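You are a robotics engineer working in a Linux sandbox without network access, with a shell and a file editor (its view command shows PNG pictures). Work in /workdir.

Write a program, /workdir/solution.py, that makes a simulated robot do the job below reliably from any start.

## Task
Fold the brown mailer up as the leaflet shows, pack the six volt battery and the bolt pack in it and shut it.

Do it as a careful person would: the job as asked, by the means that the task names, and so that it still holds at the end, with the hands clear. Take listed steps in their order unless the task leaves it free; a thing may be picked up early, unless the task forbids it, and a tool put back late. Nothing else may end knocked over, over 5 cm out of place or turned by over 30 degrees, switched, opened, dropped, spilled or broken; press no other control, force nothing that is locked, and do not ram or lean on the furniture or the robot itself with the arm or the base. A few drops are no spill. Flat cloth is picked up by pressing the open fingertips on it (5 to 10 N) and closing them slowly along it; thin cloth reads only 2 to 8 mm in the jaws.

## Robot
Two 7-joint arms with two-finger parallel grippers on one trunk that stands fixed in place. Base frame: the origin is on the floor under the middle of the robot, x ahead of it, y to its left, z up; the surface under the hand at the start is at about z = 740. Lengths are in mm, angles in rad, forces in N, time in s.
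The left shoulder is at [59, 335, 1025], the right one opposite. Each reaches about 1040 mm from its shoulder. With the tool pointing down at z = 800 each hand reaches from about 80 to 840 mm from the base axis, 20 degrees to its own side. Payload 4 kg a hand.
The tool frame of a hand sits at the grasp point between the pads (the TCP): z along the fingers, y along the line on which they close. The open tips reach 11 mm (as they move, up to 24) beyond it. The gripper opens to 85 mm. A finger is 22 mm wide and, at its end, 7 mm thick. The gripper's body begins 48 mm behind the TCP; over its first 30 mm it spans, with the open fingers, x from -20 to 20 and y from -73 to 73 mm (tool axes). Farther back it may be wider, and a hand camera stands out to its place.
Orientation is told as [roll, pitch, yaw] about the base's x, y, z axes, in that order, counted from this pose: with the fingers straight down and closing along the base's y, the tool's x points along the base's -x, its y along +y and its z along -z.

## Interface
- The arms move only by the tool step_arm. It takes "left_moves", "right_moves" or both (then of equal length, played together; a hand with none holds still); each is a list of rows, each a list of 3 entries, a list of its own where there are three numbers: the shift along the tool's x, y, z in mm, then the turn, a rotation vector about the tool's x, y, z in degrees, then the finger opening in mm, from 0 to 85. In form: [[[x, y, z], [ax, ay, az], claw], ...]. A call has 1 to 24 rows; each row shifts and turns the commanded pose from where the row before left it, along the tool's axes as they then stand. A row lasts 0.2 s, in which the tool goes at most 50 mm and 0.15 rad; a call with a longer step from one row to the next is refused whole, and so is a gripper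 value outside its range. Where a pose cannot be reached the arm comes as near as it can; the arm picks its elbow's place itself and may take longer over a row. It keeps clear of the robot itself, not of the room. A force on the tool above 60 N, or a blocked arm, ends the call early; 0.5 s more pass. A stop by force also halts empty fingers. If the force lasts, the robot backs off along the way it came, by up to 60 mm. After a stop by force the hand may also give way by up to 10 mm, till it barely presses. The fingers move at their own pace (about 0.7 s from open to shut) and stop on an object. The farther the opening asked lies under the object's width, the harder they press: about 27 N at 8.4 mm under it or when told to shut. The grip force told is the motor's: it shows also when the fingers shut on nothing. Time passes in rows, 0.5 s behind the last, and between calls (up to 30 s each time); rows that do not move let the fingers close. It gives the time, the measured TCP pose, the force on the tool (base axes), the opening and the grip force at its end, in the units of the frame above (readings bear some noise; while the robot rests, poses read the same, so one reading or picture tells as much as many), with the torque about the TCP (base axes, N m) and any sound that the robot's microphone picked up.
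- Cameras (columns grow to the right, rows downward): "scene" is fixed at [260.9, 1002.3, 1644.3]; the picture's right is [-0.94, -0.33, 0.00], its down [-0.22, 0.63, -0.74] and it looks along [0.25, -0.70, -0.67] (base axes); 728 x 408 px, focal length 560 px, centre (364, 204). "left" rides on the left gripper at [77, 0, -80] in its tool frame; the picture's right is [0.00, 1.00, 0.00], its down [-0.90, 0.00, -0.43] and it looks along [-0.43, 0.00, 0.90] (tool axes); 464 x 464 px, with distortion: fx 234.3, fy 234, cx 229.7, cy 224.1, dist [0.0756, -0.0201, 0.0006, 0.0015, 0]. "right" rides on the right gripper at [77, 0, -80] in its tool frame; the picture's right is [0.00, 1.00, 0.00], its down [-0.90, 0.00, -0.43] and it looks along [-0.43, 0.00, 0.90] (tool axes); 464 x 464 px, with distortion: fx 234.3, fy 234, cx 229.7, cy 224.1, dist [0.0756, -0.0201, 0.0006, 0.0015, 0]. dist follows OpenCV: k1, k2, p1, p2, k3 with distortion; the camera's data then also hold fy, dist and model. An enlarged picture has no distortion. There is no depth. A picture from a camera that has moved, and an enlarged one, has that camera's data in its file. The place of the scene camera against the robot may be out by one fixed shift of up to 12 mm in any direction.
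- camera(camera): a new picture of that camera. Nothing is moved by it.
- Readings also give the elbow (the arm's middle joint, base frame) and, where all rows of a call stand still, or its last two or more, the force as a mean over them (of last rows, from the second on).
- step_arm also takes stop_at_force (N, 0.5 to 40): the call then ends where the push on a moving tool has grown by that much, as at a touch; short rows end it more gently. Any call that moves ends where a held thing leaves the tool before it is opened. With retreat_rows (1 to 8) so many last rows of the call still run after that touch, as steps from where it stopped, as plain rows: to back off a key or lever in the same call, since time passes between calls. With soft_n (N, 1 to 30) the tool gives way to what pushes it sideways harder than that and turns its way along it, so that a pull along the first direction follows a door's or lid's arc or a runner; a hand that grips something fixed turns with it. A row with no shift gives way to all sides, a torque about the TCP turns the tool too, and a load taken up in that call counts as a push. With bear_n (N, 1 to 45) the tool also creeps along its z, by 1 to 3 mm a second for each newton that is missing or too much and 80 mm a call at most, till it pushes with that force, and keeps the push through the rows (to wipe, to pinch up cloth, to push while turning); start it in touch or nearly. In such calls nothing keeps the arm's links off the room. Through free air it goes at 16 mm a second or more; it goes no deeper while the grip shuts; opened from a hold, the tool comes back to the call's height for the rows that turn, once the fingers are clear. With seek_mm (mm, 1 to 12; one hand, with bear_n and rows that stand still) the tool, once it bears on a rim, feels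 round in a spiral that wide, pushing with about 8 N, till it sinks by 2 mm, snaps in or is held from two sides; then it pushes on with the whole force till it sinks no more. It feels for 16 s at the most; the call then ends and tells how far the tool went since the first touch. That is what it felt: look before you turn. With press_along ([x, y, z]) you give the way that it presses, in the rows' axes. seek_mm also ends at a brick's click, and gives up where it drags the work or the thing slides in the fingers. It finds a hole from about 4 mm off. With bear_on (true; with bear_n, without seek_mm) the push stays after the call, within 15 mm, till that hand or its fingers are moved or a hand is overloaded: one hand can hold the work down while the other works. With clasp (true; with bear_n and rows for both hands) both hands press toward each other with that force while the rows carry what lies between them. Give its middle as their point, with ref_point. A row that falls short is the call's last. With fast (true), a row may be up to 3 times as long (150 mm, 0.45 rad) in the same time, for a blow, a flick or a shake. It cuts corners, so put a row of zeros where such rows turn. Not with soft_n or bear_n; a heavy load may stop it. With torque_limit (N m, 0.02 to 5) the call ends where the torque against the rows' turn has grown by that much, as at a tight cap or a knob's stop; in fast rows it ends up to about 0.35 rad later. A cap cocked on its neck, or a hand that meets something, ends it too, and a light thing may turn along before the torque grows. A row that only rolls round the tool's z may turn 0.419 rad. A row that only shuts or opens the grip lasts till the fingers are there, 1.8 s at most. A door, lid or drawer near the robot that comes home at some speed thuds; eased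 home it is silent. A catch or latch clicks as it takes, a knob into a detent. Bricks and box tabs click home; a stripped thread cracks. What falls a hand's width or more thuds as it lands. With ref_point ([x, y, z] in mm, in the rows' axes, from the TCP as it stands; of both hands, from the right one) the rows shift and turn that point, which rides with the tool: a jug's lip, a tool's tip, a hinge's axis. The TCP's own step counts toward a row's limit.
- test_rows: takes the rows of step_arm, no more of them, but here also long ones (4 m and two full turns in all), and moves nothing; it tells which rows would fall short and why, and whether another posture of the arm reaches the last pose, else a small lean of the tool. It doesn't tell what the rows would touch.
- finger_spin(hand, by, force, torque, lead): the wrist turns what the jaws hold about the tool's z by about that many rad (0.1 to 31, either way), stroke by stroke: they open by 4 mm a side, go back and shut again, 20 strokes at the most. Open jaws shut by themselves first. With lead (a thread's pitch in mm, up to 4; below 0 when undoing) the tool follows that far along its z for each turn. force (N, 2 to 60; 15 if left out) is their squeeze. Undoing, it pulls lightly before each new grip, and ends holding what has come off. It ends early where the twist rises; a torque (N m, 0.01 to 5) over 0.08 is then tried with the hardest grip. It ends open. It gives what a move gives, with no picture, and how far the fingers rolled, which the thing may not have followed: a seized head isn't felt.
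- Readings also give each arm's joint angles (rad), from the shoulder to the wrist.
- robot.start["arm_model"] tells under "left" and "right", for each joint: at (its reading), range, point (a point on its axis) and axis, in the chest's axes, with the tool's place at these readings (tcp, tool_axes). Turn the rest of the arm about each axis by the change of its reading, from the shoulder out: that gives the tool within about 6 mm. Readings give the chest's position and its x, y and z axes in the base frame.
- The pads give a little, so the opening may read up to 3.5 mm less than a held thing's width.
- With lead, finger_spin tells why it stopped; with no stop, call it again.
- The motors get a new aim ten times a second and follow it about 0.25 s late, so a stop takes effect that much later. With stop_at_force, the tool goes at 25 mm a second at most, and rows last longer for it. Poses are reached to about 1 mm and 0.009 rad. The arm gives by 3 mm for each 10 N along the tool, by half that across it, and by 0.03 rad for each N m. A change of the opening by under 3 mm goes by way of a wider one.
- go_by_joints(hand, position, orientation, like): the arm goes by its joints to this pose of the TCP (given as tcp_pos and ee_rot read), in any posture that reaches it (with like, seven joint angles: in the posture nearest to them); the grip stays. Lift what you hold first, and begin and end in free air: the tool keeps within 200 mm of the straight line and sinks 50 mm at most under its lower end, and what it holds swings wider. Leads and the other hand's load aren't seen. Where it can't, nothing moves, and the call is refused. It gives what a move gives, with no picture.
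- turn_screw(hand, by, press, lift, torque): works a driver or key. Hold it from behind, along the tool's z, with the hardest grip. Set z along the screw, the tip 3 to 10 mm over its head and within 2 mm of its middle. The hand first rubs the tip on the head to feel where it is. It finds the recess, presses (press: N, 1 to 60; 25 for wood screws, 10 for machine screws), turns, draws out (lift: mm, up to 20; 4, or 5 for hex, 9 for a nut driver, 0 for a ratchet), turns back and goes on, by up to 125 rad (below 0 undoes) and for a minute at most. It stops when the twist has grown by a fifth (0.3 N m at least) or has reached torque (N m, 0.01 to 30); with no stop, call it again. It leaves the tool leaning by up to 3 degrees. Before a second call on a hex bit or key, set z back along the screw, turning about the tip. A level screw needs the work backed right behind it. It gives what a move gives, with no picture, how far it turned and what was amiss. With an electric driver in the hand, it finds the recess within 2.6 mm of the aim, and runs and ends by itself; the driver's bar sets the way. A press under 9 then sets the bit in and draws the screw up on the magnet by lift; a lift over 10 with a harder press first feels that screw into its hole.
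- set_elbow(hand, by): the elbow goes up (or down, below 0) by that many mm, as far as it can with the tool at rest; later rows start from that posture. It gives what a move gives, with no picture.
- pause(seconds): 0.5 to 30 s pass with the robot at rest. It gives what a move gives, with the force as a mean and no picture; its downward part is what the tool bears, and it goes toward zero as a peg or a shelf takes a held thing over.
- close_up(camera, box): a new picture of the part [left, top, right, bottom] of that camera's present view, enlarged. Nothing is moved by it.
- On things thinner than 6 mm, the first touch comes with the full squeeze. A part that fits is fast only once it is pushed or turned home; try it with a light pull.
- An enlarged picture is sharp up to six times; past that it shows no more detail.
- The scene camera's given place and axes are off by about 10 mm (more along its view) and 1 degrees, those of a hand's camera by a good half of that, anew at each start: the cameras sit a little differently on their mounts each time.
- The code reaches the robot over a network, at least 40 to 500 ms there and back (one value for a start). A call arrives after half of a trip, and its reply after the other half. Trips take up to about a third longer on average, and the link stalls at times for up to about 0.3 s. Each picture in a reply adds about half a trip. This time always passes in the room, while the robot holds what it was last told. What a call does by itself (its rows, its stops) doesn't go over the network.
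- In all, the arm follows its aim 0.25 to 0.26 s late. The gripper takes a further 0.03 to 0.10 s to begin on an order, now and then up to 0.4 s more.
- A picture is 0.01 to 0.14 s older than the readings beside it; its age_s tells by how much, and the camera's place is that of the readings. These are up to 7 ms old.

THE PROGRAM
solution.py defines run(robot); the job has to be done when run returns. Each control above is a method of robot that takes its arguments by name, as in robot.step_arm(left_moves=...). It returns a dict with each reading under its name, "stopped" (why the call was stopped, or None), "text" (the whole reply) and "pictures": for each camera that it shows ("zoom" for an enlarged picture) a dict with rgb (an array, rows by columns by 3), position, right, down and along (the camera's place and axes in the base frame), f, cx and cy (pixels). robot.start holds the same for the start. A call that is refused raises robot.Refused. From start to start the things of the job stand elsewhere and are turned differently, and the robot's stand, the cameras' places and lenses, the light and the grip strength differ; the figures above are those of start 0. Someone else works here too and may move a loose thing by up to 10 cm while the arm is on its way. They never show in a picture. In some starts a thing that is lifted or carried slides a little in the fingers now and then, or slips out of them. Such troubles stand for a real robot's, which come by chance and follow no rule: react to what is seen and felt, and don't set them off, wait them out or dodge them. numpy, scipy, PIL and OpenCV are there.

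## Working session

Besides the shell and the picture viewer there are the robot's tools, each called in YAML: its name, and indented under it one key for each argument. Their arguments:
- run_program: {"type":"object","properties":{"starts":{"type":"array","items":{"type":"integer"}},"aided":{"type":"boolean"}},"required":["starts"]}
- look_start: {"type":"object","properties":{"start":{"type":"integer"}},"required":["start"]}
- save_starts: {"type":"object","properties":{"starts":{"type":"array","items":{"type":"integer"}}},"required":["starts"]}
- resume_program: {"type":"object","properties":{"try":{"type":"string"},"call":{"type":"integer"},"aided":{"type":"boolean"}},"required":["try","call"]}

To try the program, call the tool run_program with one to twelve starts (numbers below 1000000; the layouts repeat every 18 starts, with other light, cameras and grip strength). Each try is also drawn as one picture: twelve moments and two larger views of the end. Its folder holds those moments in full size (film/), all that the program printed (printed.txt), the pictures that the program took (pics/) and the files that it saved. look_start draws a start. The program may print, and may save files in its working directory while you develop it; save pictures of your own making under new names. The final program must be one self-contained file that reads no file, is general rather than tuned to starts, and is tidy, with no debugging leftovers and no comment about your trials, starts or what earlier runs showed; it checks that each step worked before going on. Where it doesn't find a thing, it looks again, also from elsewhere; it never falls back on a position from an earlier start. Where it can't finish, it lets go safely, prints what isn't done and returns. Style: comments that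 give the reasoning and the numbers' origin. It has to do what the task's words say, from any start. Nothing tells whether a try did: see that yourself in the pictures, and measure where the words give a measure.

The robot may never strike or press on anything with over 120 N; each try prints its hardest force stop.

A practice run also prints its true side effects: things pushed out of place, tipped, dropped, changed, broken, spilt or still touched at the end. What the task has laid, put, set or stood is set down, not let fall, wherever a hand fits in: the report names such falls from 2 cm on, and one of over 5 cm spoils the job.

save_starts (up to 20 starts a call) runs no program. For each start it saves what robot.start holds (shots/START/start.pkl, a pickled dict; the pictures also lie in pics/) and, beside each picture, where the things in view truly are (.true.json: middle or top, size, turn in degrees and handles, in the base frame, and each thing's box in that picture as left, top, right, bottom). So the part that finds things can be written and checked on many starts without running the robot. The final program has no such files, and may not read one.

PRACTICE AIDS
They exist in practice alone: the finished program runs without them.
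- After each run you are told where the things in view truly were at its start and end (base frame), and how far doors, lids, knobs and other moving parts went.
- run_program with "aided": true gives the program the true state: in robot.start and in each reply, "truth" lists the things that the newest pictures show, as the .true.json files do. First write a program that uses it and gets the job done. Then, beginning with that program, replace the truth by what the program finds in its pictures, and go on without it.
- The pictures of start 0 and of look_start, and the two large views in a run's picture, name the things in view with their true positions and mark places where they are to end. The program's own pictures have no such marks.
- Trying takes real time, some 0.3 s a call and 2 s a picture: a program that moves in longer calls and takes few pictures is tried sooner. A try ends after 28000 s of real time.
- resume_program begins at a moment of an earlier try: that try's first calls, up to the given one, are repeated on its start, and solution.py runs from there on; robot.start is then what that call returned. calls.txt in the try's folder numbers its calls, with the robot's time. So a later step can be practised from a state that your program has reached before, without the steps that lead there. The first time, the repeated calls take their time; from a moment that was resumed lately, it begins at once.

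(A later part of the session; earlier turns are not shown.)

```bash
cd /workdir && sed -n 298,398p src/e_job.py
```

```text
        # A tip's corners reach 13.3 from its middle.
        ways = {}
        for h, p in tips(13).items():
            caged = vec(*p[:2], self.aim[h][0][2])
            arc = [end + rot(Z, a) @ (caged + shift - end) for a in np.linspace(0, turn, int(abs(turn) / 5) + 2)]
            ways[h] = [(point, R[h], 0) for point in [caged] + arc]
        self.move(ways, step=20, bear_n=2.5)
        for h in NAME:
            self.settle(h)
        self.move({h: [shifted(self.aim[h], 200 * Z)] for h in NAME})
        place = end - rot(Z, frame.yaw + turn) @ (44 * Y)
        self.mailer.state.update(x=place[0], y=place[1], yaw=frame.yaw + turn)

    def drag(self, goal):
        """Takes the mailer to a frame by a wall, lifted just off the table."""
        self.hold(LEFT)
        frame, held = self.mailer.frame, self.aim[LEFT]
        turn, shift = wrap(goal.yaw - frame.yaw), goal.origin - frame.origin
        way = [shifted(turned(held, frame.origin, Z, turn * t), shift * t + Z) for t in np.linspace(0, 1, 14)]
        self.go(LEFT, *way, shifted(way[-1], -Z), step=25)
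        self.mailer.state.update(zip(("x", "y", "yaw"), goal.xyt))

    def hold(self, hand, lean=0):
        """Pinches the hand's own side wall once that is locked, till then the front wall near it."""
        if hand in self.locked:
            pinch = backed(tip_at((90, -10, 38), rot(X, lean) @ UPRIGHT, 10), 0, 40)
            way, thickness = [backed(pinch, 90), backed(pinch, 50), pinch], 9.5
        else:
            spots = (85, -62, 150), (60, -62, 90), (55, -58, 36), (55, -54, 36)
            way, thickness = [tip_at(p, rot(Y, 20) @ ACROSS, 50) for p in spots], 3
        self.travel({hand: self.at(way[0], hand)})
        self.look()
        self.work(hand, way[1])
        self.pinch(hand, way[2:], thickness)
        self.mailer.state.update(front=90)
        self.look()

    # ---- front and back wall ----

    def lift_front_edge(self, newtons):
        """Lifts the front wall by friction: a fingertip pushes on its 3 mm edge and rises on its arc."""
        beside = self.at(tip_at((20, -138, 3), leaning(Y, 0)))          # x = 20 is next to the thumb notch
        self.go(LEFT, shifted(beside, 27 * Z), beside)
        self.go(LEFT, shifted(beside, -8 * Z), step=4, stop_at_force=2)
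        start, way = shifted(self.aim[LEFT], -0.6 * Z), self.mailer.frame.R @ Y
        path = [shifted(start, way * d) for d in (0, 3, 6, 6, 6, 6, 6, 6)]
        path += [shifted(start, way * (6 + 68 * (1 - cos(a))) + Z * 68 * sin(a)) for a in (2, *range(5, 51, 5))]
        self.go(LEFT, *path, bear_n=newtons, press_along=X.tolist())
        self.settle(LEFT)
        self.go(LEFT, *[shifted(self.aim[LEFT], 3 * Z - way * d) for d in (10, 45)])

    def fold_front(self):
        """Card springs back by some 60 degrees, so a wall is bent to 153 to rest upright."""
        state, pushes = self.mailer.state, [10, 10, 13, 13, 10, 16]
        if state["front"] > 65:
            return
        self.inspect()
        self.lay_across()
        holder = corner_on(vec(0, 30, 3), -Z, leaning(-Y, 30))
        self.travel({LEFT: self.at(tip_at((20, -170, 110), leaning(Y, 0))), RIGHT: self.at(shifted(holder, 110 * Z))})
        self.look()
        self.press(RIGHT, self.at(holder), 30)
        while state["front"] < 14:
            if not pushes:
                raise Failed("the front wall could not be lifted")
            self.lift_front_edge(pushes.pop(0))
            self.look({"front": range(0, 50, 4)})
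        crease, R = vec(20, -54, 1.5), leaning(Y, 35)
        way = [(16, 85)] + [(angle, 57) for angle in (*range(16, 150, 8), 153)]
        self.go(LEFT, *[self.at(behind_wall(crease, Y, angle, radius, R)) for angle, radius in way])
        self.pause(6)
        self.go(LEFT, *[self.at(behind_wall(crease, Y, angle, 57, R)) for angle in range(140, 60, -10)])
        self.move({h: [shifted(self.aim[h], 90 * Z)] for h in NAME})
        state.update(front=85)
        if self.inspect({"front": range(0, 120, 5)})["front"] < 65:
            raise Failed("the front wall does not stay up")

    def fold_back(self):
        """Tips the blank up by its front wall so that the other hand gets under the lid."""
        state, pinch, under = self.mailer.state, axes(-Z, -X), leaning(-Y, 85)
        if state["back"] > 70:
            return
        self.lay_across()
        self.travel({LEFT: self.at(tip_at((0, -57, 115), pinch, 45)), RIGHT: self.at(tip_at((-45, 320, 130), under))})
        self.look()
        self.move({LEFT: [self.at(tip_at((0, -57, 85), pinch, 45))], RIGHT: [self.at(tip_at((-45, 320, 70), under))]})
        self.pinch(LEFT, [tip_at((0, -55, 33), ACROSS, 45)], 3)
        held = self.mailer.frame.local(self.aim[LEFT][0]), pinch, 0

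        def tipped(angle, lift):
            return self.at(shifted(turned(held, -55 * Y, X, angle), lift * Z))

        def fold(*way, **options):
            self.go(RIGHT, *[self.at(behind_wall(vec(-60, 54, 1.5), -Y, angle, radius, leaning(-Y, lean)))
                             for angle, radius, lean in way], **options)

        self.go(LEFT, *[tipped(a, 1.2 * a) for a in np.linspace(7.25, 58, 8)], still=2)
        if self.gap(LEFT) < 1.2:
            raise Failed("the blank slipped out of the fingers")
        self.go(RIGHT, self.at(tip_at((-45, 200, 70), under)))
        self.go(LEFT, tipped(50, 20), tipped(35, 1))
```

```bash
cd /workdir && cat src/d_poses.py src/b_arms.py
```

```text
# ----------------------------------------------------------------------------
# Poses of a hand in the mailer's frame, written for its right end (x > 0).
# ----------------------------------------------------------------------------

UPRIGHT = axes(-Z, -Y)                  # closes along the box, camera toward the front wall
ACROSS = axes(-Z, X)                    # closes across the box, camera outward
FROM_SIDE = rot(Y, 55) @ UPRIGHT        # as flat as the knuckles allow over the table
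PACK_LEAN = 8                           # keeps the gripper's body off the upright lid
ON_RIM = tip_at((98.5, 15, 70), rot(Y, 15) @ ACROSS)        # on the side wall, out of the lid's way
# Places to look from: ahead of the mailer's middle, out to the side, up, and the lean toward it.
VIEWPOINTS = [(-40, 260, 240, 18), (-110, 190, 300, 10), (20, 320, 200, 35)]
LOW_VIEWPOINT = (0, 235, 100, 55)


def leaning(way, lean):
    """Fingers pointing down and along a level way, the camera on top."""
    return axes(way * sin(lean) - Z * cos(lean), way * cos(lean) + Z * sin(lean))


def behind_wall(crease, way, angle, radius, R):
    """Shut fingers on the outer face of a wall that has risen by an angle toward a way."""
    along, normal = Z * sin(angle) - way * cos(angle), way * sin(angle) + Z * cos(angle)
    corners = [R[:, 0] * 11 * i + R[:, 1] * 7.5 * j for i in (-1, 1) for j in (-1, 1)]
    lead = max(corners, key=lambda corner: corner @ normal)
    if R[:, 2] @ normal > 0.95:         # lying flat, the outermost corner must stay on the wall
        out = max(corner @ along for corner in corners)
    else:
        out = lead @ along
    return tip_at(crease + along * (radius - out) - normal * (1.5 + lead @ normal), R)


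def behind_flap(crease, turn, angle, radius, R):
    """Shut fingers on the outer face of a flap that swings inward about an upright crease."""
    along, normal = vec(cos(angle), -turn * sin(angle), 0), vec(-sin(angle), -turn * cos(angle), 0)
    return corner_on(crease + along * radius - normal * 1.5, normal, R)


def behind_inner_wall(angle, radius):
    """Shut fingers on the inner wall, tipped inward from the top of the raised side."""
    along, normal = vec(-sin(angle), 0, cos(angle)), vec(-cos(angle), 0, -sin(angle))
    return corner_on(vec(91, 0, 70) + along * radius - normal * 4, normal, rot(Y, 55 - angle / 4) @ UPRIGHT)


def astride_side(angle):
    """Open fingers with one tip on the outer wall and one on the tipped inner wall."""
    slide = (angle - 60) / 10
    inner = vec(90, 0, 70) + vec(-sin(angle), 0, cos(angle)) * (40 + slide) + vec(cos(angle), 0, sin(angle)) * 4.5
    outer = vec(95.5, 0, 35 - slide)
    span = inner - outer
    R = rot(Y, np.degrees(np.arctan2(span[2], -span[0]))) @ UPRIGHT
    return tip_at((inner + outer) / 2, R, min(np.linalg.norm(span), 85))


def carried(item, point, lean=0):
    """An item held across the box with the tips at a point, the hand leaning to the front and inward."""
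    return shifted(tip_at(point, rot(Y, -lean) @ rot(X, PACK_LEAN) @ UPRIGHT, item.size[1]), 0, 0)


def on_lid(lid, along, above=0.0):
    """A point of the lid; at 0 degrees it stands upright over the back wall."""
    return vec(0, 54, 69.5) + rot(X, lid) @ vec(0, above, along)


def on_tuck(lid, tuck, along, above=0.0):
    return on_lid(lid, 105) + rot(X, lid + tuck) @ vec(0, above, along)


def tuck_pinch(lid, tuck, opening=0):
    """The tuck flap held by its end, from the side."""
    return tip_at(on_tuck(lid, tuck, 35) + 58 * X, rot(X, lid + tuck) @ axes(-X, -Z), opening)


def astride_lid(lid, tuck, slack=0):
    """Open fingers with one tip on the lid and one on the tuck flap."""
    back, front = on_lid(lid, 60, 1.5), on_tuck(lid, tuck, 38, 1.5)
    _, y, z = span = back - front
    R = rot(X, np.degrees(np.arctan2(z, y))) @ ACROSS
    return tip_at((back + front) / 2 + 18 * X, R, np.linalg.norm(span) + slack)


def closing_lid(lid, opening):
    """Open fingers with the rear tip on the lid and the other in the air before it."""
    return tip_at(on_lid(lid, 64, 1.5) + vec(18, -opening / 2, opening / 20), rot(X, -6) @ ACROSS, opening)


# Inner corners of the blank that face each other, each with the way out of it: beside
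# a front ear, and across from it beside the back ear or between wing and tuck flap.
NOTCH_PAIRS = [((vec(140.3 * s, -55.5, 0), vec(s, -1, 0)), other) for s in (-1, 1)
               for other in ((vec(-140.3 * s, 55.5, 0), vec(-s, 1, 0)), (vec(-78 * s, 221.8, 0), vec(-s, 0.7, 0)))]
# Angle of the flap, and how the hand leans outward and to the front there so that
# its knuckles clear the other panels. Back ears are pushed lower than front ears.
EAR_WAYS = {"back ear": (1, 20, [(-45, 55, -10), (-20, 55, -5), (0, 55, 0), (20, 55, 5), (40, 55, 10),
                                 (60, 50, 20), (80, 42, 27), (100, 32, 30), (120, 22, 30), (140, 12, 30),
                                 (155, 5, 30), (168, 5, 30)]),
            "front ear": (-1, 32, [(-45, 15, 10), (-20, 15, 10), (0, 15, 10), (30, 20, 5), (60, 20, 0),
                                   (90, 20, 0), (120, 15, -5), (140, 10, -8), (152, 5, -10), (162, 5, -10)])}
# The same for a wing, and where its crease is: the lid gives way backward under the push.
WING_WAY = [(-30, 55, -8, 58), (-10, 55, -4, 54), (10, 55, 0, 50), (30, 55, 8, 48), (50, 52, 15, 48),
            (70, 46, 22, 50), (90, 38, 27, 53), (110, 28, 28, 56), (130, 18, 25, 60), (145, 10, 22, 62),
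            (156, 5, 20, 62)]

# What a crease may be at when a look is to tell.
SIDE = ("outer", "top", "inner")
FLAP_ANGLES = range(-40, 131, 10)
LID_DOUBT = {"lid": (0, 20, 35, 50, 60, 70, 80, 90), "tuck": (0, 45, 60, 75, 90, 105)}


def side_doubt(hand):
    return {("outer", hand): range(0, 91, 15), ("top", hand): (0, 45, 90), ("inner", hand): (0, 30, 60, 90)}


# ----------------------------------------------------------------------------
# The arms
# ----------------------------------------------------------------------------

class Arms:
    """Plays paths of base-frame poses as rows of step_arm and keeps the readings."""

    def __init__(self, robot):
        self.robot, self.reply, self.clicks = robot, robot.start, 0
        self.carrying = None                # the hand that has an item, if any
        self.aim = {h: self.measured(h) for h in NAME}

    def read(self, hand, what):
        return np.array(self.reply[f"{NAME[hand]}_{what}"], float)

    def measured(self, hand):
        R = Rotation.from_euler("xyz", self.read(hand, "ee_rot")).as_matrix() @ DOWN
        return self.read(hand, "tcp_pos"), R, float(np.clip(self.gap(hand), 0, 85))

    def gap(self, hand):
        return float(self.read(hand, "finger_gap"))

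    def force(self, hand):
        steady = f"{NAME[hand]}_mean force" in self.reply
        return self.read(hand, "mean force" if steady else "ft_force")

    def tip(self, hand):
        p, R, gap = self.measured(hand)
        return p + R[:, 2] * reach(gap)

    def settle(self, hand):
        """Counts the next rows from where the hand really is."""
        self.aim[hand] = self.measured(hand)[:2] + (self.aim[hand][2],)

    def hear(self, reply):
        self.reply = reply
        for line in reply["text"].splitlines():
            if line.startswith("heard"):
                self.clicks += line.count("click")
        return reply

    def pause(self, seconds):
        self.hear(self.robot.pause(seconds=seconds))

    @staticmethod
    def between(a, b, n):
        turn = Rotation.from_matrix(a[1].T @ b[1]).as_rotvec()
        return [(a[0] + (b[0] - a[0]) * t, a[1] @ Rotation.from_rotvec(turn * t).as_matrix(), b[2])
                for t in np.arange(1, n + 1) / n]

    @staticmethod
    def row_count(a, b, step):
        # A row may go 50 mm and 8.6 degrees.
        turn = np.degrees(Rotation.from_matrix(a[1].T @ b[1]).magnitude())
        return int(max(1, np.ceil(np.linalg.norm(b[0] - a[0]) / step), np.ceil(turn / 8)))

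    def move(self, ways, step=45, still=0, **options):
        """Takes each hand through its list of poses, leg by leg together.

        Returns whether a touch ended it, where stop_at_force asks for that."""
        paths = {h: [self.aim[h]] for h in ways}
        for leg in range(max(map(len, ways.values()))):
            goals = {h: way[min(leg, len(way) - 1)] for h, way in ways.items()}
            n = max(self.row_count(paths[h][-1], goals[h], step) for h in ways)
            for h in ways:
                paths[h] += self.between(paths[h][-1], goals[h], n)
        paths = {h: path[1:] + path[-1:] * still for h, path in paths.items()}
        for first in range(0, max(map(len, paths.values())), 24):
            rows = {f"{NAME[h]}_moves": [self.row(h, pose) for pose in path[first:first + 24]]
                    for h, path in paths.items()}
            why = self.hear(self.robot.step_arm(**rows, **options))["stopped"]
            # The arm gives by 3 mm for 10 N, so more than 16 is not for a load.
            short = "bear_n" not in options and any(self.row_count(self.aim[h], self.measured(h), 16) > 1 for h in ways)
            if not why and not short:
                continue
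            for h in ways:
                self.settle(h)
            if why and "held thing left" in why and not self.carrying:
                # Card sliding off a fingertip also ends a call this way, so the path goes on.
                row = first + int(why.split()[3]) - 1
                return self.move({h: path[row:] for h, path in paths.items()}, step, **options)
            if why and "stop_at_force" in options:
                return True
            raise Failed(why or "a pose was out of reach")
        for h in ways:
            # Bearing leaves the robot's aim deeper than the hand; unloaded, the two agree.
            if np.linalg.norm(self.force(h)) < 2.5 and not options:
                self.settle(h)
        return False

    def row(self, hand, pose):
        p, R, _ = self.aim[hand]
        self.aim[hand] = pose
        turn = Rotation.from_matrix(R.T @ pose[1]).as_rotvec(degrees=True)
        return [((pose[0] - p) @ R).tolist(), turn.tolist(), float(pose[2])]

    def go(self, hand, *way, **options):
        return self.move({hand: list(way)}, **options)

    def grip(self, hand, opening):
        self.go(hand, shifted(self.aim[hand], 0, opening))
        return self.gap(hand)

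    def bear(self, hand, newtons, rows=4, stay=True):
        """Presses straight down; with stay, the push is kept while the other hand works."""
        down = (-Z @ self.aim[hand][1]).tolist()
        self.go(hand, self.aim[hand], still=rows, bear_n=newtons, bear_on=stay, press_along=down)
        self.settle(hand)

    def swing(self, hand, pose):
        """A way to a pose that turns the wrist round the side where it has room.

        Pointing down, the left hand turns from -35 to 325 degrees and the right one
        the opposite way, so the lean and the turn are blended separately."""
        def split(R):
            axis = np.cross(-Z, R[:, 2])
            size = np.linalg.norm(axis)
            lean = axis * np.arctan2(size, -R[2, 2]) / max(size, 1e-9)
            flat = Rotation.from_rotvec(-lean).as_matrix() @ R @ DOWN
            yaw = -hand * np.degrees(np.arctan2(flat[1, 0], flat[0, 0]))
            return np.append(lean, -hand * np.radians((yaw + 35) % 360 - 35))

        p = self.aim[hand][0]
        a, b = split(self.aim[hand][1]), split(pose[1])
        n = int(np.linalg.norm(b - a) / np.radians(23)) + 1
        way = []
        for t in np.arange(1, n + 1) / n:
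            c = a + (b - a) * t
            R = Rotation.from_rotvec(c[:3]).as_matrix() @ rot(Z, np.degrees(c[3])) @ DOWN
            way.append((p + (pose[0] - p) * t, R, pose[2]))
        return way

    def travel(self, poses):
        """Goes through free air to a pose for each hand named."""
        return self.move({h: self.swing(h, pose) for h, pose in poses.items()})

    def repose(self, hand, pose):
        """Goes to a pose with the elbow out and the wrist wound as swing expects it."""
        turn = Rotation.from_matrix(pose[1] @ DOWN).as_euler("xyz")
        self.hear(self.robot.go_by_joints(hand=NAME[hand], position=pose[0].tolist(), orientation=turn.tolist(),
                                          like=[-0.4, 0.45, -0.9, 1.45, 0.4, 1.45, 2.6]))
        self.settle(hand)
```

```bash
cd /workdir && cat src/a_geo.py && cat dev/hooks.py && cat dev/lks.py dev/lk.sh dev/sum.sh dev/lg.sh
```

```text
from itertools import product

import cv2
import numpy as np
from scipy.optimize import least_squares
from scipy.spatial import cKDTree
from scipy.spatial.transform import Rotation

# ----------------------------------------------------------------------------
# Geometry. Lengths are in mm, angles in degrees. A pose is (point, axes, opening).
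# ----------------------------------------------------------------------------

TABLE = 740.0
X, Y, Z = np.eye(3)
DOWN = np.diag([-1.0, 1.0, -1.0])       # tool axes at roll = pitch = yaw = 0
LEFT, RIGHT = -1, 1                     # a hand is named by the sign of its side
NAME = {LEFT: "left", RIGHT: "right"}


class Failed(Exception):
    """A step did not work."""


def vec(*a):
    return np.array(a, float)


def unit(v):
    return np.asarray(v, float) / np.linalg.norm(v)


def rot(axis, deg):
    return Rotation.from_rotvec(unit(axis) * np.radians(deg)).as_matrix()


def sin(deg):
    return np.sin(np.radians(deg))


def cos(deg):
    return np.cos(np.radians(deg))


def wrap(deg, period=360):
    return (deg + period / 2) % period - period / 2


def axes(along, camera):
    """Tool axes with the fingers pointing along one way and the camera toward another."""
    z = unit(along)
    x = unit(camera - z * (camera @ z))
    return np.column_stack([x, np.cross(z, x), z])


def reach(opening):
    """How far the tips stand beyond the TCP: 24 shut, 11 open, on the arc of a 57.5 link."""
    return np.sqrt(57.5 ** 2 - (opening / 2 - 5.5) ** 2) - 33.2


def tip_at(point, R, opening=0):
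    """The pose that puts the middle between the fingertips at a point."""
    return np.asarray(point, float) - R[:, 2] * reach(opening), R, opening


def corner_on(point, normal, R):
    """The pose whose shut tip (22 by 15) touches a plane at a point, pushing along normal."""
    lead = 11 * abs(R[:, 0] @ normal) + 7.5 * abs(R[:, 1] @ normal)
    return tip_at(point - normal * lead, R)


def touching(point, normal, R):
    """As corner_on, but with the tip's leading corner itself on the point."""
    return tip_at(point - R[:, :2] @ (vec(11, 7.5) * np.sign(normal @ R[:, :2])), R)


def shifted(pose, by, opening=None):
    return pose[0] + by, pose[1], pose[2] if opening is None else opening


def backed(pose, by, opening=None):
    """The pose drawn back along its own fingers."""
    return shifted(pose, -by * pose[1][:, 2], opening)


def turned(pose, centre, axis, deg):
    Q = rot(axis, deg)
    return centre + Q @ (pose[0] - centre), Q @ pose[1], pose[2]


class Frame:
    """Where a thing lies on the table: x, y and its turn."""

    def __init__(self, x, y, yaw):
        self.xyt = vec(x, y, yaw)
        self.origin, self.yaw, self.R = vec(x, y, TABLE), yaw, rot(Z, yaw)

    def point(self, p):
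        return self.origin + np.asarray(p, float) @ self.R.T

    def local(self, p):
        return (p - self.origin) @ self.R

    def pose(self, pose, side=1):
        """A pose of this frame in the base frame; side -1 mirrors it in x first."""
        mirror = vec(side, 1, 1)
        R = mirror[:, None] * pose[1] * vec(1, side, 1)
        return self.point(mirror * pose[0]), self.R @ R, pose[2]


# ======== development hooks (never part of the final program) ========
import pickle, os, sys, time, traceback
np.set_printoptions(precision=1, suppress=True, linewidth=250)
_src = open('/workdir/dev/v1.py').read()
exec(_src[_src.index('def overlay'):_src.index("if __name__")])
_LOG = open('log.txt', 'w', buffering=1)
_S = {'n': 0, 'truth': {}, 'live': {}, 't': 0}
TRACE = []; JOB = []; VERBOSE = 1; LAST = 99
def log(*a): print(f"[{_S['n']} {_S['t']:.0f}s]", *a, file=_LOG)
def caller():
    f = sys._getframe(2)
    while f and f.f_code.co_name in ('g', 'move', 'go', 'work', 'travel', 'rise', '<listcomp>', 'look', 'traced'): f = f.f_back
    return f.f_code.co_name
class Proxy:
    def __init__(s, r): s.r = r; s.start = r.start; s.Refused = r.Refused
    def __getattr__(s, k):
        f = getattr(s.r, k)
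        def g(**kw):
            r = f(**kw); _S['n'] += 1; _S['t'] = r.get('time', _S['t'])
            if r.get('pictures'):
                t = {x['name']: x for x in r.get('truth') or []}; _S['live'].update(t); _S['truth'].update(t)
            if r.get('stopped'): log('STOP', caller(), r['stopped'][7:90])
            for l in r['text'].splitlines():
                if k not in ('camera', 'close_up') and not l.startswith(('left_', 'right_', 'chest', 'time', 'left ', 'right ', 'stopped', 'stops so')) and l != 'taken': log('TEXT', caller(), l[:200])
            if k in ('step_arm', 'pause') and VERBOSE and (k == 'step_arm' or TRACE):
                log('  .', caller(), *[f"{h[0]} F{np.array(r[h+'_ft_force'])} g{r[h+'_finger_gap']} tip{local_tip(r, h)}" for h in ('left', 'right') if h + '_moves' in kw], s.trace() if TRACE and 'truth' in s.start else '')
            return r
        return g
    def trace(s):
        T = {}
        for c in ('scene', 'left', 'right'):
            T.update({x['name']: x for x in s.r.camera(camera=c).get('truth') or []}); _S['n'] += 1
            if all(tname(k) in T for k in TRACE[:2]): break
        o = '|T ' + ' '.join(f"{short(k)}={T[tname(k)]['now']:.1f}" for k in TRACE if tname(k) in T)
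        try: o += f" {true_frame(T)}"
        except Exception: pass
        return o + f" t{T.get('brown mailer', {}).get('tilt')}"
def local_tip(r, h):
    R = Rotation.from_euler('xyz', r[h + '_ee_rot']).as_matrix() @ DOWN
    return JOB[0].mailer.frame.local(np.array(r[h + '_tcp_pos']) + R[:, 2] * reach(min(85, r[h + '_finger_gap'])))
def short(k): return {'front': 'F', 'back': 'B'}.get(k, k) if isinstance(k, str) else 'lr'[k[1] > 0] + {'front ear': 'fe', 'back ear': 'be', 'wing': 'w', 'outer': 'o', 'top': 't', 'inner': 'i'}[k[0]]
def tname(k): return 'brown mailer ' + ({'front': 'front wall', 'back': 'back wall', 'lid': 'lid', 'tuck': 'tuck flap', 'base': '-'}[k] if isinstance(k, str) else NAME[k[1]] + ' ' + {'wing': 'lid wing', 'outer': 'outer wall', 'top': 'wall top', 'inner': 'inner wall'}.get(k[0], k[0]))
def report(j, tag):
    T = _S['live']; st = j.mailer.state; o = f"{tag} {j.mailer.frame.xyt}"
    if any('mailer' in k for k in T):
        try: o += f" err{wrap(j.mailer.frame.xyt - true_frame(T))} tilt{T.get('brown mailer', {}).get('tilt')}"
        except Exception: pass
    for k in PANELS:
        t = T.get(tname(k), {}).get('now')
        if abs(st[k]) > 3 or abs(t or 0) > 3: o += f" {short(k)}={st[k]:.0f}" + (f"/{t:.0f}" if t is not None else '')
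    log(o)
_View = View
class View(_View):
    def __init__(s, c, p): super().__init__(c, p); s.pic = p
_views = Job.views
def views(j, thing): j.dbg = _views(j, thing); return j.dbg
Job.views = views
_hv = Job.hand_view
def hand_view(j, h): j.last_view = _hv(j, h); j.__dict__.setdefault('hv', []).append(j.last_view); del j.hv[:-3]; return j.last_view
Job.hand_view = hand_view
def save_overlay(vs, name, things):
    ims = [cv2.resize(i, (i.shape[1] * 560 // i.shape[0], 560), interpolation=cv2.INTER_AREA) for i in overlay(vs, [v.pic for v in vs], things)]
    cv2.imwrite(f'{name}.jpg', np.hstack(ims))
_look = Job.look
def look(j, *a, **k):
    _S['live'] = {}; t0 = time.process_time(); ok = 'BAD'
    try: r = _look(j, *a, **k); ok = ''; return r
    finally:
      report(j, f"look{ok} {caller()} mf{misfit(j.mailer, j.dbg):.3f} c{time.process_time() - t0:.1f}")
      save_overlay(j.dbg, f"look{_S['n']:03d}", [j.mailer])
Job.look = look
def titem(h): return _S['live'].get({LEFT: 'six volt battery', RIGHT: 'bolt pack'}[h])
_find = Job.find
def find(j, h, *a, **k):
    _S['live'] = {}; r = _find(j, h, *a, **k); it = j.items[h]; t = titem(h)
    log('find', it.name, it.frame.xyt, t and wrap(it.frame.xyt - vec(*t['centre'][:2], t['yaw']), 180)); return r
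Job.find = find
_slip = Job.slip
def slip(j, h):
    _S['live'] = {}; r = _slip(j, h); t = titem(h); F = j.mailer.frame
    log('slip', np.array(r), t and (F.local(np.array(t['centre'])) - F.local(j.tip(h)), t['tilt'])); save_overlay([j.last_view], f"slip{_S['n']:03d}", [j.items[h]]); return r
Job.slip = slip
_li = Job.lies_inside
def lies_inside(j, h):
    r = _li(j, h); it = j.items[h]; t = _S['truth'].get({LEFT: 'six volt battery', RIGHT: 'bolt pack'}[h]); F = j.mailer.frame; v = j.hv[-3:-2]
    log('inside', r, F.local(it.frame.origin), f"{wrap(it.frame.yaw - F.yaw, 180):.0f} mf{misfit(it, v):.2f}", t and (F.local(np.array(t['centre'])), t['yaw'], t['tilt'])); save_overlay(v, f"inside{_S['n']:03d}", [it]); return r
Job.lies_inside = lies_inside
def traced(name, what):
    f = getattr(Job, name)
    def traced(j, *a):
        old = TRACE[:]; TRACE[:] = what(*a)
        try: return f(j, *a)
        finally: TRACE[:] = old
    setattr(Job, name, traced)
_complete = Job.complete
def complete(j, name, step):
    if not JOB: JOB.append(j)
    _S['stage'] = _S.get('stage', -1) + 1
    if _S['stage'] >= LAST: return False
    log(f"=== {_S['stage']} {name}")
    def logged():
        try: step()
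        except Exception as e:
            log('FAILED', name, repr(e), '' if isinstance(e, Failed) else traceback.format_exc()); raise
    r = _complete(j, name, logged)
    if _S['stage'] == 0 and r:
        report(j, 'survey'); log('edge', j.far_edge, *[c.error for c in j.cameras.values()]); cv2.imwrite('free.png', j.free.astype('u1') * 255)
    return r
Job.complete = complete
_run = run
def run(robot):
    p = Proxy(robot); _run(p)
    if 'truth' in robot.start:
        TRACE[:] = ['lid', 'tuck', 'front', 'back']; p.pause(seconds=20)
    log('=== end')
import re,glob,sys
for d in sorted(glob.glob('runs/%s_*'%sys.argv[1])):
    seq=[];B=None
    for l in open(d+'/log.txt'):
        if 'look lock_side' in l: B=re.search(r'F=\S+ B=\S+',l).group(0); seq=[]
        m=re.search(r'\|T [lr]t=(\S+) [lr]i=(\S+)',l)
        if m: seq.append('%.0f/%.0f'%tuple(map(float,m.groups())))
        if 'click' in l and 'TEXT' in l: seq.append('CLICK')
        if ' bear ' in l and m and re.search(r' g0\.',l): print(d[9:],re.search(r'bear (.)',l).group(1),B,' '.join(seq[-10:]))
#!/bin/bash
sed -n '/=== 7/,/=== 9/p' /workdir/runs/$1/log.txt | grep -E "lock_side|FAILED|TEXT|===|bear .*\|T|grip .*\|T" | sed -E 's/ +/ /g; s/lock_side/ls/; s/\[[0-9]+ [0-9]+s\]//; s/ (l|r)(w|fe|be)=[0-9/-]+ (l|r)(w|fe|be)=[0-9/-]+ (l|r)(w|fe|be)=[0-9/-]+.*//' | cut -c1-140
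#!/bin/bash
for d in /workdir/runs/$1*; do echo "## $(basename $d)"; grep -E "FAILED|BAD|TEXT.*(thud|crack)|slip |inside |Traceback|Error" $d/log.txt | cut -c1-170; grep -E "look" $d/log.txt | tail -1 | sed -E 's/ (l|r)(fe|be|o|t|i)=[0-9/-]+//g' | cut -c1-170; done
#!/bin/bash
# lg.sh run [from-regex] : trimmed log
sed -n "/${2:-===}/,\$p" /workdir/runs/$1*/log.txt | sed -E 's/ (l|r)(fe|be)=[0-9/-]+//g; s/ (l|r)(o|t|i)=(8[4-9]|9[0-5])(\/(8[4-9]|9[0-5]))?//g; s/ +/ /g; s/ c[0-9.]+ / /' | cut -c1-${3:-200}
```

```bash
cd /workdir && sed -n 1,110p src/c_vision.py; python3 dev/lks.py 041; python3 dev/lks.py 040 | head -30; ls runs | tail -20
```

```text
# ----------------------------------------------------------------------------
# The things, as convex solids. Sizes are measured on close-ups of them.
# ----------------------------------------------------------------------------

def rectangle(x0, x1, y0, y1):
    return [(x0, y0), (x1, y0), (x1, y1), (x0, y1)]


def prism(outline, z0, z1):
    return np.array([(x, y, z) for z in (z0, z1) for x, y in outline], float)


def blank_panels():
    """name: (parent, point on the crease, its axis, outline), in the flat blank.

    x runs along the box, y from the front wall to the lid; a panel that comes
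    in pairs is named with the sign of its x. The card is 3 thick and bends
    about its middle."""
    ear = [(90, 56.5), (136.5, 56.5), (140.3, 60), (140.3, 103), (116, 118), (90, 119.5)]
    wing = [(83, 125), (95, 127.5), (110, 136), (125, 150), (141.5, 170), (141.5, 199), (83, 220)]
    tuck = [(78, 227), (78, 266), (76.3, 274.4), (71.6, 281.6), (64.4, 286.3), (56, 288)]
    panels = {
        "base": (None, 0, X, rectangle(-93.3, 93.3, -54, 54)),
        "front": ("base", -54 * Y, -X, rectangle(-90, 90, -122, -54)),
        "back": ("base", 54 * Y, X, rectangle(-90, 90, 54, 122)),
        "lid": ("back", 122 * Y, X, rectangle(-83, 83, 122, 227)),
        "tuck": ("lid", 227 * Y, X, tuck + [(-x, y) for x, y in tuck[::-1]])}
    for s in (-1, 1):
        for name, parent, crease, outline in (
                ("front ear", "front", 90, [(x, -y) for x, y in ear]),
                ("back ear", "back", 90, ear),
                ("wing", "lid", 82, wing),
                ("outer", "base", 93.3, rectangle(93.3, 161.3, -55.5, 55.5)),
                ("top", ("outer", s), 161.3, rectangle(161.3, 168.2, -53, 53)),
                ("inner", ("top", s), 168.2, [(168.2, -51), (234.3, -48.2), (234.3, 48.2), (168.2, 51)])):
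            panels[name, s] = parent, s * crease * X, -s * Y, [(s * x, y) for x, y in outline]
    return {name: (parent, crease + 1.5 * Z, axis, prism(outline, 0, 3))
            for name, (parent, crease, axis, outline) in panels.items()}


PANELS = blank_panels()


class Thing:
    """A state (x, y, yaw and more) with a shape that the pictures can be held against."""

    def __init__(self, name, colour, size=None):
        self.name, self.colour, self.size = name, colour, size
        self.state = dict.fromkeys(("x", "y", "yaw", "z", "pitch"), 0.0)

    @property
    def frame(self):
        return Frame(self.state["x"], self.state["y"], self.state["yaw"])

    def shape(self, state):
        length, width, height = self.size
        return [prism(rectangle(-length / 2, length / 2, -width / 2, width / 2), 0, height)]

    def solids(self, state):
        R = rot(Z, state["yaw"]) @ rot(Y, state["pitch"])
        return [vec(state["x"], state["y"], TABLE + state["z"]) + solid @ R.T for solid in self.shape(state)]


class Mailer(Thing):
    """Its state also holds the angle of every crease."""

    def __init__(self):
        super().__init__("mailer", "card")
        self.state.update(dict.fromkeys(PANELS, 0.0))

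    def shape(self, state):
        placed, solids = {None: (np.eye(3), np.zeros(3))}, []
        for name, (parent, crease, axis, corners) in PANELS.items():
            R, t = placed[parent]
            Q = cv2.Rodrigues(axis * np.radians(state[name]))[0]
            R, t = placed[name] = R @ Q, t + R @ (crease - Q @ crease)
            solids.append(corners @ R.T + t)
        return solids


# ----------------------------------------------------------------------------
# Seeing. Everything stands out from the table by its hue, so things are placed
# by fitting their outline to the border between the two colours.
# ----------------------------------------------------------------------------

class View:
    """One picture, rid of its distortion, with its pixels sorted by colour."""

    def __init__(self, camera, picture):
        self.camera = camera
        self.position = np.array(picture["position"], float)
        self.axes = np.array([picture[k] for k in ("right", "down", "along")], float)
        self.f = vec(picture["f"], picture.get("fy", picture["f"]))
        self.c = vec(picture["cx"], picture["cy"]) - 0.5
        rgb = np.asarray(picture["rgb"], np.float32)
        if picture.get("dist") is not None:
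            K = np.array([[self.f[0], 0, self.c[0]], [0, self.f[1], self.c[1]], [0, 0, 1]])
            rgb = cv2.undistort(rgb, K, np.array(picture["dist"], float))
        rgb = cv2.GaussianBlur(rgb, (0, 0), 0.9) + 4
        self.size = np.array(rgb.shape[1::-1])
        # Log ratios red/green and green/blue hardly change in shadow.
        self.hue = np.log(rgb[..., :2] / rgb[..., 1:])
        lit = rgb.max(axis=2) > 48          # darker than that is gripper
        if camera.table_hue is None:
            camera.table_hue = self.table_hue(lit)
        u, v = np.moveaxis(self.hue - camera.table_hue, 2, 0)
        self.table = lit & (np.hypot(u, v) < 0.075)
        # Against the table, card reads (0.3, 0.33), grey and white things (0.15, 0.1),
start1 l F=91/90 B=85/84 93/71 82/86 74/98 71/109 61/118 62/118 66/93 49/65 49/65 49/68
start1 l F=91/90 B=83/82 70/96 69/99 72/102 72/109 61/118 62/118 68/94 48/66 49/66 48/69
start1 l F=92/90 B=82/81 70/96 70/99 70/104 69/111 61/119 61/118 66/95 47/66 49/66 48/69
start1 l F=91/90 B=81/81 69/96 69/100 68/104 69/111 61/118 62/118 65/94 47/66 48/66 48/69
start1 l F=91/90 B=82/81 69/102 69/105 69/104 69/111 61/118 62/118 67/95 47/66 48/66 47/69
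start10 l F=90/90 B=85/87 95/68 77/93 70/108 73/107 61/118 62/118 67/93 51/65 51/65 50/68
start10 l F=90/89 B=83/84 74/96 73/97 71/104 71/109 61/118 61/118 69/93 49/65 49/65 49/69
start10 l F=90/89 B=82/83 72/97 70/105 71/102 76/104 66/114 66/114 69/91 49/65 49/65 49/68
start10 l F=90/90 B=81/82 72/93 71/99 69/108 71/109 61/118 62/118 68/93 49/65 50/65 48/69
start10 l F=90/90 B=81/82 72/97 72/101 72/101 73/107 66/114 66/114 70/92 49/65 50/65 48/68
start11 l F=90/90 B=86/87 91/72 80/88 74/98 74/106 68/112 68/112 69/110 69/110 69/110 69/110
start11 l F=90/90 B=86/86 73/96 70/104 69/110 69/110 63/116 64/116 69/91 51/64 51/64 48/70
start11 l F=90/89 B=84/84 73/100 71/104 69/109 73/107 62/117 62/117 70/93 49/65 50/65 49/68
start11 l F=90/90 B=83/83 73/93 75/96 70/104 73/107 64/116 65/115 70/92 49/64 50/64 48/69
start11 l F=90/90 B=82/82 74/97 71/103 69/110 72/108 61/119 61/118 66/93 49/65 49/65 51/66
start12 l F=90/90 B=86/87 73/96 69/104 72/101 69/110 67/113 67/113 69/110 69/110 69/110 69/110
start12 l F=90/90 B=86/86 76/93 69/104 71/102 73/107 66/114 66/114 70/107 70/107 70/107 70/107
start12 l F=90/90 B=85/85 74/95 74/96 72/101 78/102 68/112 68/112 70/108 70/108 70/108 70/108
start12 l F=90/90 B=85/85 74/93 72/96 71/103 74/106 63/116 64/116 69/93 49/65 51/66 49/69
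start12 l F=90/90 B=83/84 73/97 69/104 69/104 78/103 64/116 64/116 69/92 49/65 49/65 49/68
start4 l F=91/90 B=87/86 71/104 CLICK 80/100 80/100 80/101 80/101 80/99 80/99 80/99 94/86
start4 r F=92/90 B=85/86 81/87 74/99 CLICK 80/100 80/101 80/101 80/100 80/100 80/100 94/86
start6 l F=90/90 B=86/87 82/86 76/96 69/110 70/110 71/109 76/103 76/103 77/103 CLICK 91/89
start6 r F=89/90 B=86 88/77 81/88 69/110 70/110 71/109 77/102 77/102 78/102 CLICK 94/86
start9 l F=92/90 B=87/87 72/102 72/101 72/108 73/107 73/107 77/102 78/102 78/102 CLICK 91/89
start9 r F=91/90 B=87 72/101 72/101 69/110 69/111 71/109 76/103 76/103 77/102 CLICK 92/89
start0 l F=90/90 B=85/85 81/87 73/100 69/108 69/111 69/111 69/111 69/110 69/110 69/110 69/110
start0 l F=90/90 B=85/85 69/110 69/109 69/111 69/111 75/106 76/103 76/103 76/103 CLICK 90/90
start0 r F=90/90 B=89 75/96 70/106 70/110 70/110 72/108 77/103 77/102 77/102 CLICK 94/86
start2 l F=90/90 B=83/84 69/104 69/111 75/105 75/106 75/105 76/104 76/103 76/103 CLICK 91/90
start2 r F=90/90 B=89/88 70/109 69/109 74/106 74/106 75/105 78/102 78/101 78/101 CLICK 92/88
start3 l F=90/90 B=84/85 78/102 80/100 CLICK 80/100 80/100 80/100 80/99 80/99 80/99 94/86
start3 r F=87/88 B=85 70/108 70/108 70/110 69/111 CLICK 80/100 80/100 80/100 80/100 92/88
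start5 l F=92/90 B=88/88 80/88 74/97 69/108 69/111 69/111 69/111 70/89 53/63 53/63 51/68
start5 l F=91/90 B=86/86 73/100 69/109 69/109 69/111 69/111 69/111 70/107 70/107 70/107 70/107
start5 l F=91/90 B=86/85 69/109 69/109 69/111 68/112 68/112 76/103 76/103 76/103 CLICK 88/92
start5 r F=88/90 B=85 69/109 69/110 69/111 69/111 CLICK 81/100 81/98 81/98 81/98 92/88
start7 l F=91/90 B=87/87 86/80 75/96 69/107 69/111 69/111 69/112 69/110 69/110 69/109 69/110
start7 l F=90/90 B=86/87 76/93 72/102 70/110 69/111 69/111 69/111 70/108 70/108 70/108 70/108
start7 l F=90/90 B=86/86 73/100 69/109 69/111 69/111 69/111 75/104 76/104 76/104 CLICK 93/87
start7 r F=89/90 B=86 70/105 80/100 CLICK 81/100 81/100 81/100 81/98 81/98 81/98 92/89
036_start5
037_start17
037_start4
037_start5
038_start17
039_start5
040_start0
040_start17
040_start2
040_start3
040_start5
040_start7
041_start1
041_start10
041_start11
041_start12
041_start4
041_start6
041_start8
041_start9
```

```bash
cd /workdir && dev/lk.sh 041_start1 | head -60; sed -n '/def lock_side/,/def fold_side/p' src_v2/e_job.py
```

```text
 === 7 locking the left side
 . ls l F[-0.1 -0.3 -0.1] g70.7 tip[-161.1 0.4 63.5] |T lt=42.5 li=1.5 lo=48.7 [471. 0. -90.] t0
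 look ls mf0.000 c0.5 [471.4 -0.9 -89.6] err[ 0.4 -0.9 0.4] tilt0 F=91/90 B=85/84 lfe=92/94 lbe=94/93 lo=50/49 lt=41/42 rfe=91/95 rbe=93/92 
 . ls l F[-0.8 0.9 0.3] g70.7 tip[-77.2 0.3 65.7] |T lt=53.9 li=2.6 lo=89.3 [471. -0.2 -90. ] t0
 . bear r F[-2.6 -0.8 26.6] g3.0 tip[ 54.1 -54.7 32.4] |T lt=55.0 li=2.7 lo=88.4 [471. -0.2 -90. ] t0
 . ls l F[-0.6 0.8 3.4] g33.4 tip[-78.3 0.8 31.5] |T lt=91.7 li=54.5 lo=90.4 [471. -0.2 -90. ] t0
 STOP ls in row 1 (left hand): the held thing left the tool; the commanded pose is now the 
 . ls l F[-1.1 1.3 -1.5] g25.8 tip[-82.4 -3.5 21.7] |T lt=92.4 li=68.2 lo=89.6 [471.2 -0.2 -90.1] t0
 . ls l F[0. 1.9 3.4] g26.5 tip[-82.4 -3. 20.9] |T lt=93.0 li=67.8 lo=89.5 [472. -0.2 -90. ] t0
 . ls l F[ 0.9 1.1 -2. ] g24.0 tip[-83.7 -3.3 20.4] |T lt=92.8 li=70.7 lo=89.2 [471.2 -0.2 -89.9] t1
 . ls l F[ 1.9 0.9 -6.5] g19.9 tip[-86.2 -5.4 24.2] |T lt=82.1 li=85.7 lo=89.1 [471. 0.4 -89.4] t2
 . ls l F[ 1.6 0.5 -7.5] g16.0 tip[-87.9 -5.6 26.5] |T lt=74.2 li=97.8 lo=89.4 [471. 0.4 -89.4] t2
 . ls l F[ 1.6 -2.1 2.4] g16.0 tip[-94.8 -5.3 26.6] |T lt=70.9 li=109.2 lo=90.3 [471. 0.6 -89.4] t1
 . ls l F[ 0.7 2.5 -4.4] g9.5 tip[-91.5 -5.6 26.8] |T lt=61.2 li=118.5 lo=90.3 [471. 0.6 -89.4] t1
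 . ls l F[-1.9 5.2 17.7] g9.5 tip[-91.6 -4.9 25.7] |T lt=61.5 li=118.2 lo=90.3 [471. 0.6 -89.4] t0
 . grip l F[-0.1 -0.9 -0.1] g40.6 tip[-91.1 -4.5 27.5] |T lt=66.1 li=92.9 lo=88.5 [471. 0.6 -89.4] t0
 . ls l F[ 0.3 -0.1 0.4] g40.0 tip[-89.9 0.3 89.7] |T lt=49.1 li=65.4 lo=51.5 [471.2 0.6 -89.5] t0
 . ls l F[0.6 0.6 0. ] g0.2 tip[-88.9 -0. 76.4] |T lt=49.1 li=65.4 lo=51.5 [471.2 0.6 -89.5] t0
 . bear l F[-3.9 -2.2 19.2] g0.2 tip[-83.8 -0.6 70.9] |T lt=49.4 li=68.3 lo=55.4 [471.2 0.6 -89.5] t0
 FAILED locking the left side Failed('the tabs did not click home') 
 . ls l F[ 0.3 -0.7 -0.8] g69.9 tip[-161.6 -0.7 64.9] |T lt=49.4 li=66.9 lo=51.0 [469. -3.2 -87.6] t0
 look ls mf0.000 c0.4 [469.5 -3.7 -87.2] err[ 0.5 -0.5 0.4] tilt0 F=91/90 B=83/82 lfe=92/89 lbe=94/93 lo=52/51 lt=48/49 li=67/67 rfe=91/91 r
 . ls l F[-0.7 1.8 0.3] g69.9 tip[-76.1 -0.4 64.8] |T lt=48.7 li=63.7 lo=87.9 [469.2 -4. -87.8] t0
 . bear r F[-6.6 -5.2 30. ] g3.3 tip[ 56.1 -54.6 32.3] |T lt=48.7 li=63.7 lo=87.4 [469. -3.4 -87.6] t0
 . ls l F[0.7 1.9 1. ] g34.4 tip[-78.8 -0.5 29.5] |T lt=66.1 li=82.1 lo=88.3 [469. -3.4 -87.6] t0
 . ls l F[ 0.9 -0.5 1.1] g29.1 tip[-81.1 -4.2 17.1] |T lt=69.6 li=92.2 lo=89.5 [469. -3.4 -87.6] t0
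 . ls l F[-0.4 1. -0.9] g22.1 tip[-84.6 -5.8 20.5] |T lt=69.8 li=96.4 lo=89.3 [469. -3. -87.7] t1
 . ls l F[0.7 1. 1.6] g18.5 tip[-86.4 -4.2 25.9] |T lt=69.3 li=98.9 lo=89.4 [469.8 -3. -87.8] t0
 . ls l F[ 1. 2.2 -1. ] g14.4 tip[-88.4 -4.9 26.8] |T lt=71.5 li=102.3 lo=89.7 [469.6 -3. -87.8] t1
 . ls l F[ 1.4 -0.5 4.5] g16.1 tip[-94.5 -5.2 25.8] |T lt=71.5 li=108.6 lo=90.4 [469.2 -2.8 -87.2] t0
 . ls l F[ 1.3 1.4 -0.3] g8.9 tip[-91.1 -5.1 26.1] |T lt=61.3 li=118.3 lo=90.3 [469.2 -2.6 -87.2] t0
 . ls l F[-4.2 5.9 22.4] g8.9 tip[-91.1 -5. 26. ] |T lt=61.7 li=118.0 lo=90.3 [469.2 -2.6 -87.2] t0
 . grip l F[ 0.2 -1.1 -0.2] g40.5 tip[-89.5 -6.1 17. ] |T lt=67.8 li=94.1 lo=88.9 [469.2 -2.6 -87.2] t0
 . ls l F[0.3 0.1 0.2] g40.0 tip[-90.3 -0.5 99.3] |T lt=47.6 li=65.5 lo=51.6 [469.4 -2.4 -87.2] t0
 . ls l F[-0.5 0.2 -0.4] g0.0 tip[-88.3 -0. 75.5] |T lt=48.9 li=65.6 lo=51.5 [469.6 -2.4 -87.2] t0
 . bear l F[-3.2 -2. 20.1] g0.0 tip[-84.5 -0.1 71.9] |T lt=47.5 li=69.3 lo=54.4 [469.8 -2.2 -87.2] t0
 FAILED locking the left side Failed('the tabs did not click home') 
 . ls l F[0. 0. 0.7] g70.1 tip[-161.2 -0.3 63.1] |T lt=47.5 li=69.0 lo=51.2 [468. -5.8 -85.5] t0
 look ls mf0.001 c0.4 [468.8 -6.3 -85.3] err[ 0.8 -0.5 0.2] tilt0 F=92/90 B=82/81 lfe=92/89 lbe=94/93 lo=52/51 lt=45/48 li=70/69 rfe=91/88 r
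 . ls l F[-0.2 0.5 0.9] g70.1 tip[-77.1 0.3 65.6] |T lt=46.9 li=65.3 lo=86.4 [468. -6. -85.6] t0
 . bear r F[-5. -5.6 28. ] g3.1 tip[ 54.2 -54.3 32.6] |T lt=46.9 li=65.3 lo=87.1 [468.4 -5.2 -85.4] t0
 . ls l F[-0.1 1.8 2.4] g33.4 tip[-79. 0.2 29.2] |T lt=65.4 li=83.8 lo=90.4 [468.8 -5.2 -85.4] t0
 . ls l F[0.8 3.3 3.1] g26.5 tip[-82.4 -3.9 19.2] |T lt=69.9 li=91.6 lo=90.2 [468.8 -5.2 -85.4] t0
 . ls l F[ 1.5 1.6 -1.1] g21.9 tip[-84.8 -4.5 20.2] |T lt=70.1 li=96.0 lo=90.1 [468.8 -5. -85.4] t1
 . ls l F[ 1.2 2.6 -2.8] g18.6 tip[-86.6 -6.1 24.2] |T lt=69.7 li=99.2 lo=89.8 [468.8 -5. -85.4] t1
 . ls l F[ 1. 3.5 -4.1] g14.5 tip[-88.8 -5.9 26.6] |T lt=69.5 li=104.1 lo=89.8 [469. -5. -85.6] t1
 . ls l F[-1.3 3.9 4.6] g16.8 tip[-94.8 -5.4 26.6] |T lt=68.8 li=111.1 lo=90.0 [469. -5. -85.6] t1
 . ls l F[ 2.8 4.5 -1.1] g9.1 tip[-90.9 -5.8 27.3] |T lt=61.1 li=118.6 lo=90.3 [469. -5. -85.5] t1
 . ls l F[-3.4 9.8 22.8] g9.1 tip[-91.2 -5.4 26.6] |T lt=61.4 li=118.3 lo=90.3 [469. -5. -85.5] t0
 . grip l F[-0.3 -0.7 -0.8] g40.3 tip[-89.1 -6. 17.8] |T lt=66.2 li=95.0 lo=88.9 [469.2 -5. -85.4] t0
 . ls l F[ 0.4 0.1 -0.4] g39.9 tip[-90.1 -0.7 100.4] |T lt=47.0 li=65.9 lo=51.7 [469.2 -5. -85.4] t0
 . ls l F[ 0. 0. -0.7] g0.0 tip[-88.8 -0.2 75.4] |T lt=48.8 li=66.4 lo=51.2 [469.2 -5. -85.4] t0
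 . bear l F[-3.2 -2.6 20.9] g0.0 tip[-83.5 0.2 71.9] |T lt=47.6 li=69.0 lo=55.6 [469.4 -5. -85.4] t0
 FAILED locking the left side Failed('the tabs did not click home') 
 . ls l F[-1. -0.6 -0.1] g69.8 tip[-161.7 0.3 65. ] |T lt=47.6 li=69.0 lo=51.3 [468.2 -8. -83.7] t0
 look ls mf0.001 c0.4 [469.1 -8.2 -83.7] err[ 0.9 -0.2 -0. ] tilt0 F=91/90 B=81/81 lfe=92/89 lbe=93/93 lo=52/51 lt=45/48 li=140/69 rfe=91/86
 . ls l F[-0.1 0.8 -0.8] g70.6 tip[-76.8 -0.7 63.8] |T lt=46.7 li=65.4 lo=85.6 [468.4 -8.6 -84.2] t0
 . bear r F[-5.9 -4.8 27.6] g3.3 tip[ 53.3 -54.4 33.2] |T lt=46.7 li=65.4 lo=86.2 [468.6 -8. -83.8] t0
 . ls l F[0. 2. 1.7] g33.1 tip[-78.6 0.5 29.4] |T lt=65.2 li=84.3 lo=89.7 [469. -8.2 -84.1] t0
 . ls l F[0.4 0.4 0.5] g26.4 tip[-82.3 -4.9 18.8] |T lt=69.2 li=92.9 lo=89.0 [469. -8. -84.1] t0
    def lock_side(self, hand):
        """Rolls the inner wall over the ears between open fingers and pushes its tabs into their slots."""
        self.work(hand, shifted(astride_side(60), 85 * X), still=2)
        if self.look(side_doubt(hand))["outer", hand] < 30:
            raise Failed("the side does not stand up")
        self.work(hand, astride_side(60), step=20)
        self.bear(-hand, 28)
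        self.work(hand, *[astride_side(a) for a in range(75, 151, 15)], step=20)
        self.mailer.state.update({(name, hand): 90 for name in SIDE})
        for opening, z in ((26, 18), (22, 21), (18, 25), (14, 29), (10, 33), (5, 35), (0, 38)):
            self.work(hand, tip_at((95 - max(opening, 10) / 2, 0, z), UPRIGHT, opening))
        # The pinch sets the tabs over the slots, but slips before they click; that takes a push on the top.
        self.work(hand, tip_at((90, 0, 20), UPRIGHT), step=6)
        self.grip(hand, 40)
        self.work(hand, tip_at((90, 0, 100), UPRIGHT, 40))
        self.work(hand, tip_at((89, 0, 90), UPRIGHT), tip_at((89, 0, 76), UPRIGHT))
        self.bear(hand, 20, rows=6, stay=False)

    def fold_side(self, hand):
```

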